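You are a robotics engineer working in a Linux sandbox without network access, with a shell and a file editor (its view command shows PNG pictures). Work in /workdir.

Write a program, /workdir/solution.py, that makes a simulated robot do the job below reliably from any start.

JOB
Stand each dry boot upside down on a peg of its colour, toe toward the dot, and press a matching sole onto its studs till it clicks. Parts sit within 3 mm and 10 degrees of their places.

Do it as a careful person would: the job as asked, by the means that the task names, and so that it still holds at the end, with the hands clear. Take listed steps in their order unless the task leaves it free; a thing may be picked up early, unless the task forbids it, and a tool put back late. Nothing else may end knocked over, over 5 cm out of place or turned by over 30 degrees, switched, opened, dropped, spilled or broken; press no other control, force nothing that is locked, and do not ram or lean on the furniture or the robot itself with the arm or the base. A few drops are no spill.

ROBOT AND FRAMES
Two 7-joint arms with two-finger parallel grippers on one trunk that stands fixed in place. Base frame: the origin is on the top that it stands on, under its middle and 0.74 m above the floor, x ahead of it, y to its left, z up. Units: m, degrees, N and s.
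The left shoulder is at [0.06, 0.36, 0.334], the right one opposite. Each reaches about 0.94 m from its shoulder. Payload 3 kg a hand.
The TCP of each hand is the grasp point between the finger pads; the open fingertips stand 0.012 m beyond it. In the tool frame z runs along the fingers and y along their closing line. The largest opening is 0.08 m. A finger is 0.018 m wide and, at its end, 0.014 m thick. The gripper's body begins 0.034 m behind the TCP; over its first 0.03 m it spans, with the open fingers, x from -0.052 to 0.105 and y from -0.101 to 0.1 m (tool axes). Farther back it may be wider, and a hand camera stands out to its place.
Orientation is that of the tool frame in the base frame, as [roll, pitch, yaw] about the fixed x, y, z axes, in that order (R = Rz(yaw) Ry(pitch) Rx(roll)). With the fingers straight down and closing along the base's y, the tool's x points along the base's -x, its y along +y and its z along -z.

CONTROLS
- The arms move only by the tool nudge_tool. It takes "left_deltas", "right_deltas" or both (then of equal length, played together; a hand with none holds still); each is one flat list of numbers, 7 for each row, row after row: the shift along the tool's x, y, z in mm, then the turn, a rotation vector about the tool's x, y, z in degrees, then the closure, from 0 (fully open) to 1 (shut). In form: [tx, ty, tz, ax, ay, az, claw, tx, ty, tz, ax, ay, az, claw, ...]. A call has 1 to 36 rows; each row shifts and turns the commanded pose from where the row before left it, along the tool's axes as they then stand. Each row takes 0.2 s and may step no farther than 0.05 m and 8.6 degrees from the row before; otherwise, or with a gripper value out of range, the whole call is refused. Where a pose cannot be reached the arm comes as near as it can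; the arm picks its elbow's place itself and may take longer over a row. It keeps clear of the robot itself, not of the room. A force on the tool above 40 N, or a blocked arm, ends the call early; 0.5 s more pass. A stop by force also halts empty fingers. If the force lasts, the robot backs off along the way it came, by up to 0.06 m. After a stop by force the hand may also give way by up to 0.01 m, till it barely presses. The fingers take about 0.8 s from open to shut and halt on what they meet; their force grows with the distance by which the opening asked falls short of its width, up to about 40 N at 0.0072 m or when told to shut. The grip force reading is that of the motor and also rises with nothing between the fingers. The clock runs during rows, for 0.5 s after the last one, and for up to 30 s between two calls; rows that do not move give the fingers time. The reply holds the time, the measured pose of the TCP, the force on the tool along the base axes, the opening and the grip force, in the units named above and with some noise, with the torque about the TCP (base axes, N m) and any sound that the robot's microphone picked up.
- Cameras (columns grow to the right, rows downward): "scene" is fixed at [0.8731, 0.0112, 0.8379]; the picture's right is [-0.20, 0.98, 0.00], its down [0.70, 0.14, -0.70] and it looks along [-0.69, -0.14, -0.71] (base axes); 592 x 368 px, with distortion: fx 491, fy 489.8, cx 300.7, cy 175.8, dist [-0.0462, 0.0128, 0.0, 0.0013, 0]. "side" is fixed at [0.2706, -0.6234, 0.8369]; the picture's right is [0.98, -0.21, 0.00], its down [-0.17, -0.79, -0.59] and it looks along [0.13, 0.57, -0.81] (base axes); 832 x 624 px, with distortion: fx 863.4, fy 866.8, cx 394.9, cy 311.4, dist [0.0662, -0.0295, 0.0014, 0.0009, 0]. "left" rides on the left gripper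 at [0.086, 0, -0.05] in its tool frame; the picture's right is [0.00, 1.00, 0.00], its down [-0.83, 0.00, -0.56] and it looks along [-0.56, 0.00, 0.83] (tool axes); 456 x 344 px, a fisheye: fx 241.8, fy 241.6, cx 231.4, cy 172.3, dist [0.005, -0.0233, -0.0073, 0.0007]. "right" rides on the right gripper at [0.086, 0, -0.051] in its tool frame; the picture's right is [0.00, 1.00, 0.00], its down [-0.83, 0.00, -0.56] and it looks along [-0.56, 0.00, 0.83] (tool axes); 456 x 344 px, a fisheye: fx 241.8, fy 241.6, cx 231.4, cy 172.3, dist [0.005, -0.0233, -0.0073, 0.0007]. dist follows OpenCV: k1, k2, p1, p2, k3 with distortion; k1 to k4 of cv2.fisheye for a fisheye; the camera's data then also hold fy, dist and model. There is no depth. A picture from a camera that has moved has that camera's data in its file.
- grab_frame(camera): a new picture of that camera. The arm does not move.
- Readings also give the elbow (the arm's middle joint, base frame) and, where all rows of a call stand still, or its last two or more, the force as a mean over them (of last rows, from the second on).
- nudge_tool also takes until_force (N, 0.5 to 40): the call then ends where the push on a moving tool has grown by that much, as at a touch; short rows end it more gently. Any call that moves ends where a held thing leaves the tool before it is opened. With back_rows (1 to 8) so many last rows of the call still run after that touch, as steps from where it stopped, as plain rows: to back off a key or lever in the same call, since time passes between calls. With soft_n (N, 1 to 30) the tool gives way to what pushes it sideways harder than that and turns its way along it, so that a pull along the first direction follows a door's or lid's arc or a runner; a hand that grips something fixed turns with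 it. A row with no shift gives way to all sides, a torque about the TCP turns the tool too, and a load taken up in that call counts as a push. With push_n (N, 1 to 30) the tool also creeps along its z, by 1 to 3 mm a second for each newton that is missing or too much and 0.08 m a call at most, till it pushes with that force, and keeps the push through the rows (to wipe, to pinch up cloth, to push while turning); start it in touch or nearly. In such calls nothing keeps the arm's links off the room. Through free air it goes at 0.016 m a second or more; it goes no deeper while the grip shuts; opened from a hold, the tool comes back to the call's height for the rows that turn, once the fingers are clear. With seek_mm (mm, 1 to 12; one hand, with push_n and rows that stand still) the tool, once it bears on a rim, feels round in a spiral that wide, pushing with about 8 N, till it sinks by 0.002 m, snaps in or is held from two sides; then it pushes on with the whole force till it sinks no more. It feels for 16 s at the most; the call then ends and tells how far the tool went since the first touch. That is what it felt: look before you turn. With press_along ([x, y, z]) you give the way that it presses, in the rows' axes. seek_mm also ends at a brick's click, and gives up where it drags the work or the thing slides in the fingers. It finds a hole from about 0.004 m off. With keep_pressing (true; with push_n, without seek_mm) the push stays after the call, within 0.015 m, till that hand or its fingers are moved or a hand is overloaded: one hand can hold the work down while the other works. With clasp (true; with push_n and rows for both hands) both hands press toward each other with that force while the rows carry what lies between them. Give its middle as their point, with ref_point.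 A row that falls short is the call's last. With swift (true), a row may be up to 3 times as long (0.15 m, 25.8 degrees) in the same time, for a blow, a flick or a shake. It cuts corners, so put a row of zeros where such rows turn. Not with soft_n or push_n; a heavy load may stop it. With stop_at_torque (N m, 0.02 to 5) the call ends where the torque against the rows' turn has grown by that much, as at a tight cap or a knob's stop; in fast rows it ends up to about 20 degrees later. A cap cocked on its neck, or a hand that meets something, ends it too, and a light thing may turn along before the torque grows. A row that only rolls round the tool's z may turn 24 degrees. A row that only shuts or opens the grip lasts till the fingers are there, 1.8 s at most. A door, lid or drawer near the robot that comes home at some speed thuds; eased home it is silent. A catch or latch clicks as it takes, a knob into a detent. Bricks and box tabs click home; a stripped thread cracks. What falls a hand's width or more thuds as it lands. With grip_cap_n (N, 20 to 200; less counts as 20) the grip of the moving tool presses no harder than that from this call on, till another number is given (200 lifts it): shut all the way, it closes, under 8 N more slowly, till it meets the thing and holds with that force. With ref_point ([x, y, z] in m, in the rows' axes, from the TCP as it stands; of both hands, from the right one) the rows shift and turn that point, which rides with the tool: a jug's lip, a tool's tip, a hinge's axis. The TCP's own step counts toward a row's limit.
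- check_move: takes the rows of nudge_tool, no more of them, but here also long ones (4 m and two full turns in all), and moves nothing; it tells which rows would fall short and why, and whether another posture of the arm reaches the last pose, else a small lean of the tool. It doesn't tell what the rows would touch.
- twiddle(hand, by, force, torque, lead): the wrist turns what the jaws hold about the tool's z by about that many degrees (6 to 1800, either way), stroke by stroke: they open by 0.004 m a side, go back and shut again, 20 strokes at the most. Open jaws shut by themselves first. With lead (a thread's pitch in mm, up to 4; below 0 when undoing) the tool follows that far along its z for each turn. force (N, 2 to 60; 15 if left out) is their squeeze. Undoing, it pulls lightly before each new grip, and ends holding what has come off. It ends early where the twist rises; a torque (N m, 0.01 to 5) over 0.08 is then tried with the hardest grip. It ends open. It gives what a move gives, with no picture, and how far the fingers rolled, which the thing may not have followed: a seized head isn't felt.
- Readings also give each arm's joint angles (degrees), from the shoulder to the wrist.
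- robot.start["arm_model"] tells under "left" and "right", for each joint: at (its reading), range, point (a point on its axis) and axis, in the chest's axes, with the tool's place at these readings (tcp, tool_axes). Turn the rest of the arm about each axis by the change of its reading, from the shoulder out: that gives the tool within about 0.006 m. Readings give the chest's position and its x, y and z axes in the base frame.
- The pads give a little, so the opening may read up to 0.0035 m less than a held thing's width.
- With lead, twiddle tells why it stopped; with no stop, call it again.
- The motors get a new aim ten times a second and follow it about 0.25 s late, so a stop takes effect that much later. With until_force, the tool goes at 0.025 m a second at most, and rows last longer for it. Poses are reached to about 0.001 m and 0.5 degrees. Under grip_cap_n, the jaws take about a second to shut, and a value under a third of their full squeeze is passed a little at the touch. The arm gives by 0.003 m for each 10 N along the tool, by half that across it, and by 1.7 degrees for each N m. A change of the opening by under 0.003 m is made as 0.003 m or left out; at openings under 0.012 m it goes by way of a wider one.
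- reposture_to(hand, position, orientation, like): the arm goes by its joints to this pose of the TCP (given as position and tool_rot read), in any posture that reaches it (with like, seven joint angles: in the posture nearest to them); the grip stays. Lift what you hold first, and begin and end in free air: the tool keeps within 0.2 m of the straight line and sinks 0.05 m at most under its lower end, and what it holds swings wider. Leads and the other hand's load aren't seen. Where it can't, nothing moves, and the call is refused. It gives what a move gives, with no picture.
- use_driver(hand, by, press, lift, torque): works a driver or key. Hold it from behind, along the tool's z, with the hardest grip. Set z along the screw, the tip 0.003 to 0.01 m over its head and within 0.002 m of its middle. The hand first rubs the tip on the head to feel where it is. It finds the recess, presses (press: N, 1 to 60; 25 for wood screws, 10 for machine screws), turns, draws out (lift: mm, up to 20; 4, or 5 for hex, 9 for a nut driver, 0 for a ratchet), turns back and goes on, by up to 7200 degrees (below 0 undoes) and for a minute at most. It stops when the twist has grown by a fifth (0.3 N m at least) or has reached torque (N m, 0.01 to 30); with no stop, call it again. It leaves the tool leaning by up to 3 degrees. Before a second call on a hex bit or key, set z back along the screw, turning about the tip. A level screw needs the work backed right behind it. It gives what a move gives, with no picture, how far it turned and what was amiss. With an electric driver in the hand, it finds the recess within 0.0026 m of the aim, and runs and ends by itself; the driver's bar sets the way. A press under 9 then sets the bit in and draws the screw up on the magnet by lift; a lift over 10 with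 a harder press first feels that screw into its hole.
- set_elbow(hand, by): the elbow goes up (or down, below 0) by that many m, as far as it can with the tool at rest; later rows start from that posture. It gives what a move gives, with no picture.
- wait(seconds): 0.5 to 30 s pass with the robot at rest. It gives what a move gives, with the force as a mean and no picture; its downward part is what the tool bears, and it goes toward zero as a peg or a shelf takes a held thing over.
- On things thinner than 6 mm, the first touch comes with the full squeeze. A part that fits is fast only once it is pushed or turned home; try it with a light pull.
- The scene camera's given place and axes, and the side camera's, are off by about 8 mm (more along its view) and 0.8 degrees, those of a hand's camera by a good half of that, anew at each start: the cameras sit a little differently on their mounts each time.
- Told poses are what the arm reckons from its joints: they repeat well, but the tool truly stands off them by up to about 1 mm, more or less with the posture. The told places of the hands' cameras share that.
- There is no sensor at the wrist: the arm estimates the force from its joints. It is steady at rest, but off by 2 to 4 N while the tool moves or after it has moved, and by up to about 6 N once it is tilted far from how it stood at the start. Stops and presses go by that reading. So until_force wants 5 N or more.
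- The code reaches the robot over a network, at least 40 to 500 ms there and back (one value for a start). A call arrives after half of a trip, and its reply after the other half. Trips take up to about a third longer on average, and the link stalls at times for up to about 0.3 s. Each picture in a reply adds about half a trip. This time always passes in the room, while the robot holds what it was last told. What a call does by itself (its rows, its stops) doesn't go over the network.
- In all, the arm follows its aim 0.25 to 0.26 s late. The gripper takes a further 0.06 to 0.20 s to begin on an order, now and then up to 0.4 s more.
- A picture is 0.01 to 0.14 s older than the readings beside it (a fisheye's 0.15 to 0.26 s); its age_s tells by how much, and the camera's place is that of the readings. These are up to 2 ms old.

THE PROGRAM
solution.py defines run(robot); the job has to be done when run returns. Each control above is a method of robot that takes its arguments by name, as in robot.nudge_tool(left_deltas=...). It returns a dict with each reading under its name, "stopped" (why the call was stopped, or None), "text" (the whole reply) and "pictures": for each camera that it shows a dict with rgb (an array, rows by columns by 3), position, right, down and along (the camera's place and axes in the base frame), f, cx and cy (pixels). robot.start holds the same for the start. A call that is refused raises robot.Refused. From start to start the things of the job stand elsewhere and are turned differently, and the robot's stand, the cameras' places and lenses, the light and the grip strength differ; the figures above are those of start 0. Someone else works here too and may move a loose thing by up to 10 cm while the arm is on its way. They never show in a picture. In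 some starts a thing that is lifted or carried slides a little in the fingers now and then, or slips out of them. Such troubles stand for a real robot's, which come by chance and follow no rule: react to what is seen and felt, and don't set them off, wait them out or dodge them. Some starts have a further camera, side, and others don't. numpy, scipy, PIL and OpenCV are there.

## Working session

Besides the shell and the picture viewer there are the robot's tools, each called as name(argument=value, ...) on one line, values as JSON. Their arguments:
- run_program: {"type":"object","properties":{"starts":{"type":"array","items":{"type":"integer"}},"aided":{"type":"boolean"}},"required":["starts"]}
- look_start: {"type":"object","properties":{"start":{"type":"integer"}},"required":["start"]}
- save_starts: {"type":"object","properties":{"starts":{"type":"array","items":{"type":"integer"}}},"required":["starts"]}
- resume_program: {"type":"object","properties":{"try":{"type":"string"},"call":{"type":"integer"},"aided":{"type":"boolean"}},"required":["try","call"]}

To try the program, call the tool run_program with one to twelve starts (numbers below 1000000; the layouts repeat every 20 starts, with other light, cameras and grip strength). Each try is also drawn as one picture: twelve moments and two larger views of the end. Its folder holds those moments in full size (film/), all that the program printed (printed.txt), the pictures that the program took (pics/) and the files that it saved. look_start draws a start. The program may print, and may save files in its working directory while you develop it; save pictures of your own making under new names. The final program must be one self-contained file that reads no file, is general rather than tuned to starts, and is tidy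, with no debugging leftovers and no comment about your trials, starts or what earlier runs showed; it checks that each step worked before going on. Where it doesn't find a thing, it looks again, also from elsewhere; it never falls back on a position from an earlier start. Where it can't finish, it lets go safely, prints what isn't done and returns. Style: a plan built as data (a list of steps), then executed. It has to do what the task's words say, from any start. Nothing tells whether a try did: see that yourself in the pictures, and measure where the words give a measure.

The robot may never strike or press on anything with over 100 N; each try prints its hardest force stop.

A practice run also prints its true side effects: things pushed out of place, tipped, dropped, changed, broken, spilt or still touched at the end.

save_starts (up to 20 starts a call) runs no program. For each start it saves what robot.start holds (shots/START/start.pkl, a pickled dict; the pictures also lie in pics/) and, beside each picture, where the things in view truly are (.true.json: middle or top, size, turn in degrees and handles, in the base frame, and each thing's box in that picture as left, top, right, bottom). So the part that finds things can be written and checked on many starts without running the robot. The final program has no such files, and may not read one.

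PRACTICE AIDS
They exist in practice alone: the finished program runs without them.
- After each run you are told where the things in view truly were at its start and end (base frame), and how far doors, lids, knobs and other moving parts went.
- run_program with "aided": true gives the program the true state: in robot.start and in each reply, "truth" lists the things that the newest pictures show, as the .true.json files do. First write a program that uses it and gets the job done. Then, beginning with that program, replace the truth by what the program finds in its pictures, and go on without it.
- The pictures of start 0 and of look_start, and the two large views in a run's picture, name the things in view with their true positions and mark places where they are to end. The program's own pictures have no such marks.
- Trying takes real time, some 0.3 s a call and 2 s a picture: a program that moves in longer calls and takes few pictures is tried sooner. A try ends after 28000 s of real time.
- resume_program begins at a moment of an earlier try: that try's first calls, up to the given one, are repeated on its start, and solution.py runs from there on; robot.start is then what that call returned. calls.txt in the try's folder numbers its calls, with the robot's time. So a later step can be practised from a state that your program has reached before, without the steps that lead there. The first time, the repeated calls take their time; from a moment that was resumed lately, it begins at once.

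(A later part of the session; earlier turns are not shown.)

run_program(starts=[6007,6033,6044,6065,6086,6108,6131,6154,6177,6198,6201,6223])

```text
start 6007: the program ran to its end; ended at 884 s after 590 calls; force stops 0; side effects: none; picture: runs/054_start6007/film.png
truly, at the start (base frame, m): dry blue boot middle [0.222, -0.304, 0.02], turned 17.0 degrees; dry blue boot middle [0.316, 0.038, 0.02], turned -120.0 degrees; dry pink boot middle [0.318, -0.236, 0.018], turned 66.0 degrees; dry pink boot middle [0.228, 0.103, 0.018], turned 106.0 degrees; large black sole middle [0.311, -0.167, 0.015], turned 81.0 degrees; large black sole middle [0.123, -0.152, 0.006], turned -126.0 degrees; small brown sole middle [0.313, -0.069, 0.015], turned -123.0 degrees; small brown sole middle [0.203, -0.421, 0.006], turned -110.0 degrees; small work board middle [0.275, -0.1, 0.005], turned 90.0 degrees; clay doughnut middle [0.11, -0.68, 0.009], turned -90.0 degrees; peg block middle [0.227, -0.1, 0.04], turned 90.0 degrees
truly, at the end (base frame, m): dry blue boot middle [0.223, -0.166, 0.072], turned 90.0 degrees; dry blue boot middle [0.223, -0.122, 0.072], turned 90.0 degrees; dry pink boot middle [0.221, -0.078, 0.068], turned 90.0 degrees; dry pink boot middle [0.221, -0.034, 0.068], turned 90.0 degrees; large black sole middle [0.224, -0.122, 0.095], turned 90.0 degrees; large black sole middle [0.224, -0.165, 0.095], turned 90.0 degrees; small brown sole middle [0.222, -0.033, 0.086], turned 90.0 degrees; small brown sole middle [0.222, -0.078, 0.086], turned 90.0 degrees
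all done

start 6033: the program ran to its end; ended at 985 s after 580 calls; force stops 0; side effects: none; picture: runs/054_start6033/film.png
truly, at the start (base frame, m): dry blue boot middle [0.222, -0.104, 0.02], turned 17.0 degrees; dry blue boot middle [0.316, 0.238, 0.02], turned -120.0 degrees; dry pink boot middle [0.318, -0.036, 0.018], turned 66.0 degrees; dry pink boot middle [0.228, 0.303, 0.018], turned 106.0 degrees; large black sole middle [0.221, 0.227, 0.015], turned 109.0 degrees; large black sole middle [0.107, -0.195, 0.006], turned 167.0 degrees; small brown sole middle [0.36, 0.034, 0.015], turned -104.0 degrees; small brown sole middle [0.421, -0.126, 0.006], turned 166.0 degrees
truly, at the end (base frame, m): dry blue boot middle [0.223, 0.034, 0.072], turned 89.0 degrees; dry blue boot middle [0.223, 0.079, 0.072], turned 90.0 degrees; dry pink boot middle [0.221, 0.123, 0.068], turned 90.0 degrees; dry pink boot middle [0.222, 0.167, 0.068], turned 90.0 degrees; large black sole middle [0.225, 0.034, 0.095], turned 90.0 degrees; large black sole middle [0.225, 0.079, 0.095], turned 89.0 degrees; small brown sole middle [0.223, 0.123, 0.086], turned 89.0 degrees; small brown sole middle [0.223, 0.167, 0.086], turned 89.0 degrees
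all done

start 6044: the program ran to its end; ended at 964 s after 548 calls; force stops 0; side effects: none; picture: runs/054_start6044/film.png
truly, at the start (base frame, m): dry blue boot middle [0.222, -0.154, 0.02], turned 17.0 degrees; dry blue boot middle [0.316, 0.188, 0.02], turned -120.0 degrees; dry pink boot middle [0.318, -0.086, 0.018], turned 66.0 degrees; dry pink boot middle [0.228, 0.253, 0.018], turned 106.0 degrees; large black sole middle [0.345, 0.107, 0.015], turned 29.0 degrees; large black sole middle [0.414, -0.212, 0.006], turned -37.0 degrees; small brown sole middle [0.371, 0.007, 0.015], turned 7.0 degrees; small brown sole middle [0.276, -0.243, 0.006], turned 132.0 degrees; small work board middle [0.275, 0.05, 0.005], turned 90.0 degrees; peg block middle [0.227, 0.05, 0.04], turned 90.0 degrees
truly, at the end (base frame, m): dry blue boot middle [0.223, -0.015, 0.072], turned 90.0 degrees; dry blue boot middle [0.223, 0.029, 0.072], turned 90.0 degrees; dry pink boot middle [0.221, 0.073, 0.068], turned 90.0 degrees; dry pink boot middle [0.221, 0.117, 0.068], turned 90.0 degrees; large black sole middle [0.225, -0.015, 0.095], turned 90.0 degrees; large black sole middle [0.224, 0.029, 0.095], turned 90.0 degrees; small brown sole middle [0.222, 0.117, 0.086], turned 90.0 degrees; small brown sole middle [0.223, 0.073, 0.086], turned 90.0 degrees
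all done

start 6065: the program ran to its end; ended at 955 s after 582 calls; force stops 0; side effects: none; picture: runs/054_start6065/film.png
truly, at the start (base frame, m): dry blue boot middle [0.322, -0.204, 0.02], turned 17.0 degrees; dry blue boot middle [0.416, 0.138, 0.02], turned -120.0 degrees; dry pink boot middle [0.418, -0.136, 0.018], turned 66.0 degrees; dry pink boot middle [0.328, 0.203, 0.018], turned 107.0 degrees; large black sole middle [0.431, 0.278, 0.006], turned -159.0 degrees; large black sole middle [0.42, -0.017, 0.015], turned 76.0 degrees; small brown sole middle [0.516, 0.139, 0.006], turned 162.0 degrees; small brown sole middle [0.485, -0.057, 0.011], turned 40.0 degrees; small work board middle [0.375, 0.0, 0.005], turned 90.0 degrees
truly, at the end (base frame, m): dry blue boot middle [0.323, -0.023, 0.072], turned 89.0 degrees; dry blue boot middle [0.323, -0.067, 0.072], turned 89.0 degrees; dry pink boot middle [0.321, 0.022, 0.068], turned 90.0 degrees; dry pink boot middle [0.321, 0.065, 0.068], turned 90.0 degrees; large black sole middle [0.325, -0.023, 0.095], turned 90.0 degrees; large black sole middle [0.324, -0.067, 0.095], turned 88.0 degrees; small brown sole middle [0.323, 0.065, 0.086], turned 90.0 degrees; small brown sole middle [0.323, 0.022, 0.086], turned 90.0 degrees; clay doughnut middle [0.21, -0.58, 0.009], turned -90.0 degrees
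all done

start 6086: the program ran to its end; ended at 1039 s after 633 calls; force stops 0; side effects: none; picture: runs/054_start6086/film.png
truly, at the start (base frame, m): dry blue boot middle [0.322, -0.154, 0.02], turned 17.0 degrees; dry blue boot middle [0.416, 0.188, 0.02], turned -120.0 degrees; dry pink boot middle [0.418, -0.086, 0.018], turned 66.0 degrees; dry pink boot middle [0.328, 0.253, 0.018], turned 106.0 degrees; large black sole middle [0.33, 0.344, 0.006], turned 127.0 degrees; large black sole middle [0.204, -0.063, 0.006], turned -122.0 degrees; small brown sole middle [0.389, 0.404, 0.006], turned -31.0 degrees; small brown sole middle [0.413, 0.028, 0.015], turned 130.0 degrees; small work board middle [0.375, 0.05, 0.005], turned 90.0 degrees; peg block middle [0.327, 0.05, 0.04], turned 90.0 degrees
truly, at the end (base frame, m): dry blue boot middle [0.322, -0.016, 0.072], turned 89.0 degrees; dry blue boot middle [0.322, 0.028, 0.072], turned 89.0 degrees; dry pink boot middle [0.321, 0.072, 0.068], turned 89.0 degrees; dry pink boot middle [0.321, 0.116, 0.068], turned 89.0 degrees; large black sole middle [0.323, 0.027, 0.095], turned 90.0 degrees; large black sole middle [0.324, -0.017, 0.095], turned 90.0 degrees; small brown sole middle [0.323, 0.115, 0.086], turned 89.0 degrees; small brown sole middle [0.323, 0.071, 0.086], turned 90.0 degrees; clay doughnut middle [0.21, -0.53, 0.009], turned -90.0 degrees; charm tin middle [0.2, -0.62, 0.01], turned 80.0 degrees
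stand pink boot 2 on its peg: the pink boot slipped out of the left hand
all done

start 6108: the program ran to its end; ended at 837 s after 559 calls; force stops 0; side effects: none; picture: runs/054_start6108/film.png
truly, at the start (base frame, m): dry blue boot middle [0.272, -0.204, 0.02], turned 17.0 degrees; dry blue boot middle [0.366, 0.138, 0.02], turned -120.0 degrees; dry pink boot middle [0.368, -0.136, 0.018], turned 66.0 degrees; dry pink boot middle [0.278, 0.203, 0.018], turned 106.0 degrees; large black sole middle [0.171, 0.157, 0.006], turned -152.0 degrees; large black sole middle [0.46, -0.167, 0.006], turned -160.0 degrees; small brown sole middle [0.362, 0.299, 0.006], turned 36.0 degrees; small brown sole middle [0.457, -0.004, 0.006], turned 107.0 degrees
truly, at the end (base frame, m): dry blue boot middle [0.273, -0.065, 0.072], turned 91.0 degrees; dry blue boot middle [0.273, -0.021, 0.072], turned 91.0 degrees; dry pink boot middle [0.272, 0.022, 0.068], turned 90.0 degrees; dry pink boot middle [0.272, 0.066, 0.068], turned 89.0 degrees; large black sole middle [0.275, -0.021, 0.095], turned 91.0 degrees; large black sole middle [0.275, -0.065, 0.095], turned 91.0 degrees; small brown sole middle [0.273, 0.022, 0.086], turned 91.0 degrees; small brown sole middle [0.273, 0.066, 0.086], turned 89.0 degrees
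stand pink boot 2 on its peg: the pink boot does not lie as it did
all done

start 6131: the program ran to its end; ended at 997 s after 643 calls; force stops 0; side effects: none; picture: runs/054_start6131/film.png
truly, at the start (base frame, m): dry blue boot middle [0.272, -0.154, 0.02], turned 17.0 degrees; dry blue boot middle [0.366, 0.188, 0.02], turned -120.0 degrees; dry pink boot middle [0.368, -0.086, 0.018], turned 66.0 degrees; dry pink boot middle [0.278, 0.253, 0.018], turned 107.0 degrees; large black sole middle [0.31, 0.369, 0.006], turned -99.0 degrees; large black sole middle [0.431, -0.189, 0.012], turned -150.0 degrees; small brown sole middle [0.236, 0.175, 0.015], turned 16.0 degrees; small brown sole middle [0.387, 0.007, 0.015], turned 21.0 degrees; small work board middle [0.325, 0.05, 0.005], turned 90.0 degrees
truly, at the end (base frame, m): dry blue boot middle [0.273, 0.028, 0.072], turned 90.0 degrees; dry blue boot middle [0.273, -0.015, 0.072], turned 91.0 degrees; dry pink boot middle [0.271, 0.116, 0.068], turned 90.0 degrees; dry pink boot middle [0.271, 0.072, 0.068], turned 90.0 degrees; large black sole middle [0.274, 0.028, 0.095], turned 91.0 degrees; large black sole middle [0.275, -0.015, 0.095], turned 91.0 degrees; small brown sole middle [0.273, 0.117, 0.086], turned 90.0 degrees; small brown sole middle [0.272, 0.072, 0.086], turned 90.0 degrees; clay doughnut middle [0.16, -0.53, 0.009], turned -90.0 degrees
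all done

start 6154: the program ran to its end; ended at 1095 s after 606 calls; force stops 0; side effects: none; picture: runs/054_start6154/film.png
truly, at the start (base frame, m): dry blue boot middle [0.222, -0.204, 0.02], turned 17.0 degrees; dry blue boot middle [0.316, 0.138, 0.02], turned -120.0 degrees; dry pink boot middle [0.318, -0.136, 0.018], turned 66.0 degrees; dry pink boot middle [0.228, 0.203, 0.018], turned 107.0 degrees; large black sole middle [0.397, 0.057, 0.006], turned -105.0 degrees; large black sole middle [0.381, -0.097, 0.012], turned -43.0 degrees; small brown sole middle [0.413, 0.125, 0.006], turned -170.0 degrees; small brown sole middle [0.112, -0.163, 0.006], turned 106.0 degrees
truly, at the end (base frame, m): dry blue boot middle [0.223, -0.066, 0.072], turned 90.0 degrees; dry blue boot middle [0.223, -0.023, 0.072], turned 89.0 degrees; dry pink boot middle [0.221, 0.021, 0.068], turned 89.0 degrees; dry pink boot middle [0.221, 0.065, 0.068], turned 89.0 degrees; large black sole middle [0.225, -0.023, 0.095], turned 90.0 degrees; large black sole middle [0.225, -0.066, 0.095], turned 90.0 degrees; small brown sole middle [0.223, 0.065, 0.086], turned 89.0 degrees; small brown sole middle [0.223, 0.021, 0.086], turned 90.0 degrees
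all done

start 6177: the program ran to its end; ended at 891 s after 581 calls; force stops 0; side effects: none; picture: runs/054_start6177/film.png
truly, at the start (base frame, m): dry blue boot middle [0.222, -0.204, 0.02], turned 17.0 degrees; dry blue boot middle [0.316, 0.138, 0.02], turned -120.0 degrees; dry pink boot middle [0.318, -0.136, 0.018], turned 66.0 degrees; dry pink boot middle [0.228, 0.203, 0.018], turned 106.0 degrees; large black sole middle [0.405, 0.036, 0.006], turned 144.0 degrees; large black sole middle [0.324, -0.053, 0.015], turned -131.0 degrees; small brown sole middle [0.358, 0.247, 0.015], turned -163.0 degrees; small brown sole middle [0.12, -0.174, 0.006], turned 142.0 degrees; small work board middle [0.275, 0.0, 0.005], turned 90.0 degrees
truly, at the end (base frame, m): dry blue boot middle [0.223, -0.066, 0.072], turned 90.0 degrees; dry blue boot middle [0.223, -0.021, 0.072], turned 90.0 degrees; dry pink boot middle [0.222, 0.022, 0.068], turned 89.0 degrees; dry pink boot middle [0.222, 0.067, 0.068], turned 91.0 degrees; large black sole middle [0.225, -0.021, 0.095], turned 90.0 degrees; large black sole middle [0.225, -0.066, 0.095], turned 90.0 degrees; small brown sole middle [0.223, 0.067, 0.086], turned 90.0 degrees; small brown sole middle [0.223, 0.022, 0.086], turned 90.0 degrees
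all done

start 6198: the program ran to its end; ended at 906 s after 567 calls; force stops 0; side effects: none; picture: runs/054_start6198/film.png
truly, at the start (base frame, m): dry blue boot middle [0.272, -0.304, 0.02], turned 17.0 degrees; dry blue boot middle [0.366, 0.038, 0.02], turned -120.0 degrees; dry pink boot middle [0.368, -0.236, 0.018], turned 66.0 degrees; dry pink boot middle [0.278, 0.103, 0.018], turned 106.0 degrees; large black sole middle [0.185, -0.134, 0.006], turned 44.0 degrees; large black sole middle [0.414, -0.162, 0.015], turned 180.0 degrees; small brown sole middle [0.454, 0.152, 0.006], turned 126.0 degrees; small brown sole middle [0.471, -0.281, 0.006], turned -72.0 degrees; small work board middle [0.325, -0.1, 0.005], turned 90.0 degrees; peg block middle [0.277, -0.1, 0.04], turned 90.0 degrees
truly, at the end (base frame, m): dry blue boot middle [0.273, -0.167, 0.072], turned 89.0 degrees; dry blue boot middle [0.272, -0.123, 0.072], turned 90.0 degrees; dry pink boot middle [0.271, -0.078, 0.068], turned 90.0 degrees; dry pink boot middle [0.271, -0.034, 0.068], turned 90.0 degrees; large black sole middle [0.274, -0.167, 0.095], turned 90.0 degrees; large black sole middle [0.273, -0.123, 0.095], turned 90.0 degrees; small brown sole middle [0.273, -0.079, 0.086], turned 90.0 degrees; small brown sole middle [0.273, -0.034, 0.086], turned 90.0 degrees
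all done

start 6201: the program ran to its end; ended at 1008 s after 615 calls; force stops 1, the hardest at 40 N; side effects: none; picture: runs/054_start6201/film.png
truly, at the start (base frame, m): dry blue boot middle [0.322, -0.254, 0.02], turned 17.0 degrees; dry blue boot middle [0.416, 0.088, 0.02], turned -120.0 degrees; dry pink boot middle [0.418, -0.186, 0.018], turned 66.0 degrees; dry pink boot middle [0.328, 0.153, 0.018], turned 107.0 degrees; large black sole middle [0.416, -0.067, 0.015], turned 148.0 degrees; large black sole middle [0.266, -0.184, 0.012], turned 47.0 degrees; small brown sole middle [0.216, -0.063, 0.006], turned 69.0 degrees; small brown sole middle [0.199, -0.316, 0.006], turned -83.0 degrees; small work board middle [0.375, -0.05, 0.005], turned 90.0 degrees; peg block middle [0.327, -0.05, 0.04], turned 90.0 degrees; clay doughnut middle [0.21, -0.63, 0.009], turned -90.0 degrees
truly, at the end (base frame, m): dry blue boot middle [0.321, -0.117, 0.072], turned 90.0 degrees; dry blue boot middle [0.323, -0.073, 0.072], turned 91.0 degrees; dry pink boot middle [0.321, 0.015, 0.068], turned 89.0 degrees; dry pink boot middle [0.321, -0.029, 0.068], turned 90.0 degrees; large black sole middle [0.324, -0.072, 0.095], turned 91.0 degrees; large black sole middle [0.322, -0.117, 0.096], turned 90.0 degrees; small brown sole middle [0.323, 0.014, 0.086], turned 90.0 degrees; small brown sole middle [0.323, -0.03, 0.086], turned 90.0 degrees; clay doughnut middle [0.21, -0.63, 0.009], turned -90.0 degrees
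all done

start 6223: the program ran to its end; ended at 944 s after 610 calls; force stops 0; side effects: none; picture: runs/054_start6223/film.png
truly, at the start (base frame, m): dry blue boot middle [0.222, -0.154, 0.02], turned 17.0 degrees; dry blue boot middle [0.316, 0.188, 0.02], turned -120.0 degrees; dry pink boot middle [0.318, -0.086, 0.018], turned 66.0 degrees; dry pink boot middle [0.228, 0.253, 0.018], turned 106.0 degrees; large black sole middle [0.112, -0.011, 0.006], turned 113.0 degrees; large black sole middle [0.109, 0.097, 0.006], turned -45.0 degrees; small brown sole middle [0.278, 0.356, 0.006], turned 80.0 degrees; small brown sole middle [0.331, 0.093, 0.015], turned -152.0 degrees; small work board middle [0.275, 0.05, 0.005], turned 90.0 degrees; peg block middle [0.227, 0.05, 0.04], turned 90.0 degrees
truly, at the end (base frame, m): dry blue boot middle [0.222, -0.016, 0.072], turned 90.0 degrees; dry blue boot middle [0.223, 0.029, 0.072], turned 90.0 degrees; dry pink boot middle [0.221, 0.073, 0.068], turned 91.0 degrees; dry pink boot middle [0.221, 0.117, 0.068], turned 91.0 degrees; large black sole middle [0.223, -0.016, 0.095], turned 90.0 degrees; large black sole middle [0.225, 0.029, 0.095], turned 90.0 degrees; small brown sole middle [0.223, 0.117, 0.086], turned 90.0 degrees; small brown sole middle [0.223, 0.073, 0.086], turned 90.0 degrees
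all done
```

```bash
cd /workdir && python3 - <<'E'
import glob,os,cv2,numpy as np
rows=[]
for run in ('054_start6201','054_start6086'):
    fs=sorted(glob.glob(f'runs/{run}/pics/*.png'),key=lambda f:int(os.path.basename(f).split('_')[0]))[-3:]
    rows.append(np.hstack([cv2.resize(cv2.imread(f)[70:270,95:365],None,fx=2.2,fy=2.2,interpolation=cv2.INTER_CUBIC) for f in fs]))
cv2.imwrite('/tmp/end.png',np.vstack(rows))
E
cmp solution.py runs/054_start6201/solution.py && echo same; grep -n -i "trace\|debug\|open(\"\|pickle\|truth\|start [0-9]" solution.py; awk '$2>450' runs/054_start6201/calls.txt | awk '{d=$2-p; p=$2; printf "%s:%.1f:%s ", $1,d,substr($4,1,1)} END{print ""}'
```

```text
same
285:450.9:r 286:1.1:w 287:0.2:g 288:2.2:n 289:1.7:n 290:1.1:n 291:1.1:n 292:1.9:n 293:1.2:w 294:0.1:g 295:4.5:r 296:4.0:r 297:1.1:r 298:1.2:w 299:0.2:g 300:1.3:r 301:1.1:w 302:0.2:g 303:2.7:n 304:1.1:n 305:1.0:n 306:3.7:n 307:1.1:n 308:1.1:n 309:2.1:n 310:1.2:w 311:0.2:g 312:1.2:r 313:1.2:w 314:0.2:g 315:2.5:r 316:1.2:r 317:1.2:w 318:0.2:g 319:2.8:r 320:1.2:w 321:0.2:g 322:4.4:n 323:1.8:r 324:1.2:w 325:0.2:g 326:2.2:n 327:1.3:n 328:1.1:n 329:2.1:n 330:1.3:n 331:1.9:n 332:1.2:w 333:0.2:g 334:1.6:r 335:1.4:r 336:1.2:w 337:0.2:g 338:1.2:r 339:1.2:w 340:0.2:g 341:2.1:n 342:1.2:n 343:1.1:n 344:1.1:n 345:1.0:n 346:1.1:n 347:2.9:n 348:2.3:n 349:2.3:n 350:2.3:n 351:1.5:n 352:2.0:n 353:2.1:n 354:1.2:w 355:0.2:g 356:1.2:r 357:1.2:w 358:0.2:g 359:3.7:r 360:1.9:r 361:1.2:w 362:0.1:g 363:2.5:r 364:2.7:r 365:2.7:r 366:1.2:w 367:0.2:g 368:32.1:n 369:1.6:r 370:2.2:n 371:2.3:n 372:1.8:n 373:1.9:n 374:2.5:r 375:2.1:r 376:1.9:r 377:1.2:w 378:0.2:g 379:1.7:n 380:2.7:r 381:2.6:r 382:2.6:r 383:1.2:w 384:0.1:g 385:6.9:r 386:1.8:r 387:2.2:n 388:2.7:r 389:2.8:r 390:1.2:w 391:0.2:g 392:2.2:n 393:1.3:n 394:1.9:n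 395:1.2:n 396:2.1:n 397:1.2:w 398:0.2:g 399:2.9:r 400:1.1:r 401:1.5:r 402:1.3:r 403:5.0:r 404:1.2:r 405:3.1:n 406:1.9:n 407:1.1:n 408:1.7:n 409:2.2:r 410:2.0:r 411:1.8:r 412:2.6:r 413:1.2:w 414:0.2:g 415:2.7:r 416:1.2:w 417:0.2:g 418:5.2:n 419:3.0:r 420:1.1:w 421:0.2:g 422:1.3:r 423:1.2:w 424:0.2:g 425:2.2:n 426:1.3:n 427:1.9:n 428:1.3:n 429:1.3:n 430:1.8:n 431:1.3:w 432:0.2:g 433:2.2:r 434:1.1:w 435:0.2:g 436:2.0:r 437:1.2:w 438:0.2:g 439:2.2:n 440:1.1:n 441:1.1:n 442:2.9:n 443:2.3:n 444:2.3:n 445:2.3:n 446:2.3:n 447:1.3:n 448:1.9:n 449:2.1:n 450:1.1:w 451:0.2:g 452:1.4:r 453:1.2:w 454:0.2:g 455:2.3:r 456:1.1:w 457:0.2:g 458:2.8:r 459:2.0:r 460:2.6:r 461:1.2:w 462:0.2:g 463:7.7:n 464:3.3:r 465:1.2:r 466:1.2:w 467:0.2:g 468:2.2:n 469:1.3:n 470:1.9:n 471:1.3:n 472:1.8:n 473:1.9:n 474:1.1:w 475:0.2:g 476:2.8:r 477:3.1:n 478:1.9:n 479:1.1:n 480:1.7:n 481:1.8:r 482:1.2:w 483:0.2:g 484:2.8:r 485:1.2:w 486:0.2:g 487:4.9:n 488:1.8:r 489:1.2:w 490:0.2:g 491:1.3:r 492:1.2:w 493:0.2:g 494:2.2:n 495:1.3:n 496:2.1:n 497:1.3:n 498:1.9:n 499:1.2:w 500:0.2:g 501:2.4:r 502:1.2:w 503:0.2:g 504:1.2:r 505:1.2:w 506:0.2:g 507:2.2:n 508:1.1:n 509:1.1:n 510:2.9:n 511:2.3:n 512:2.3:n 513:2.3:n 514:1.4:n 515:1.6:n 516:2.1:n 517:1.2:w 518:0.2:g 519:2.4:r 520:1.2:w 521:0.2:g 522:4.8:r 523:2.6:r 524:2.3:r 525:1.1:r 526:1.4:w 527:0.1:g 528:3.4:r 529:1.2:w 530:0.2:g 531:6.7:n 532:1.4:r 533:3.1:r 534:1.2:w 535:0.2:g 536:2.1:n 537:1.3:n 538:2.1:n 539:1.1:n 540:1.3:n 541:1.2:n 542:1.3:n 543:1.8:n 544:1.9:n 545:1.2:w 546:0.2:g 547:4.0:r 548:2.1:r 549:2.9:r 550:3.1:n 551:1.9:n 552:1.5:n 553:1.7:n 554:1.8:r 555:1.2:w 556:0.2:g 557:2.7:r 558:1.2:w 559:0.2:g 560:5.6:n 561:1.3:r 562:1.2:w 563:0.2:g 564:1.8:r 565:1.4:r 566:1.1:w 567:0.2:g 568:2.3:n 569:1.3:n 570:2.1:n 571:1.2:n 572:1.3:n 573:1.9:n 574:1.2:w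 575:0.2:g 576:3.0:r 577:1.3:r 578:1.2:w 579:0.2:g 580:1.2:r 581:1.2:w 582:0.2:g 583:2.1:n 584:1.1:n 585:1.1:n 586:1.1:n 587:1.1:n 588:1.1:n 589:3.1:n 590:2.3:n 591:2.3:n 592:2.3:n 593:1.4:n 594:2.1:n 595:2.1:n 596:1.1:w 597:0.2:g 598:2.0:r 599:1.2:w 600:0.2:g 601:5.9:r 602:1.2:w 603:0.2:g 604:1.7:r 605:1.1:w 606:0.2:g 607:2.6:r 608:1.2:w 609:0.2:g 610:3.6:r 611:2.1:r 
```

View /tmp/end.png

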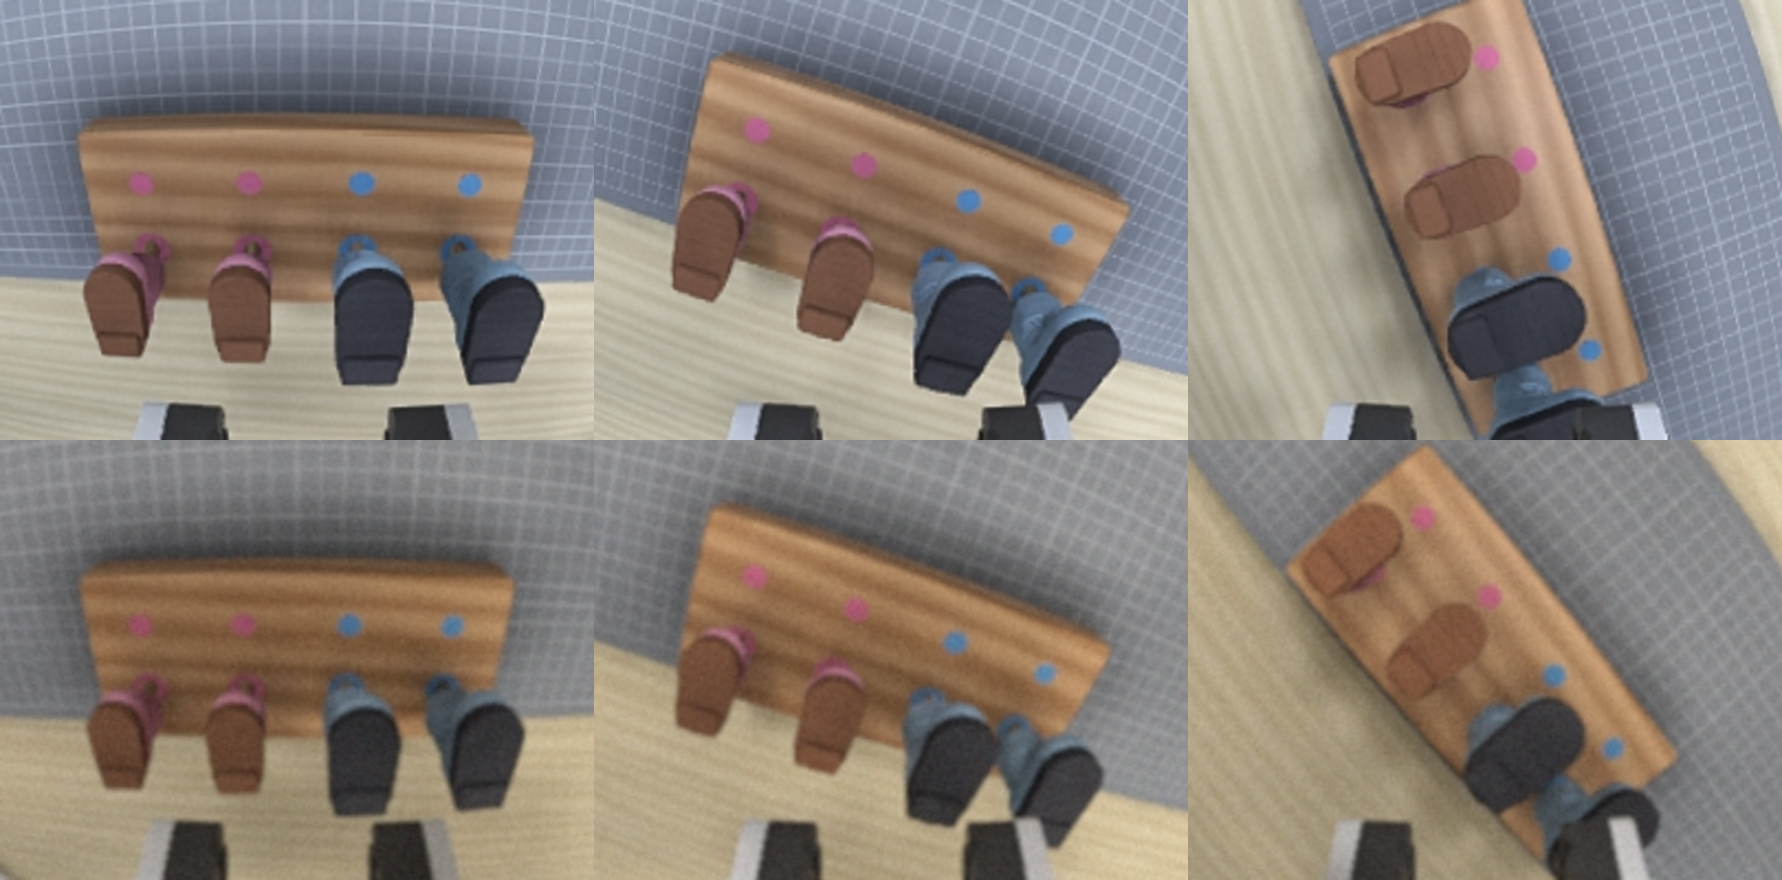

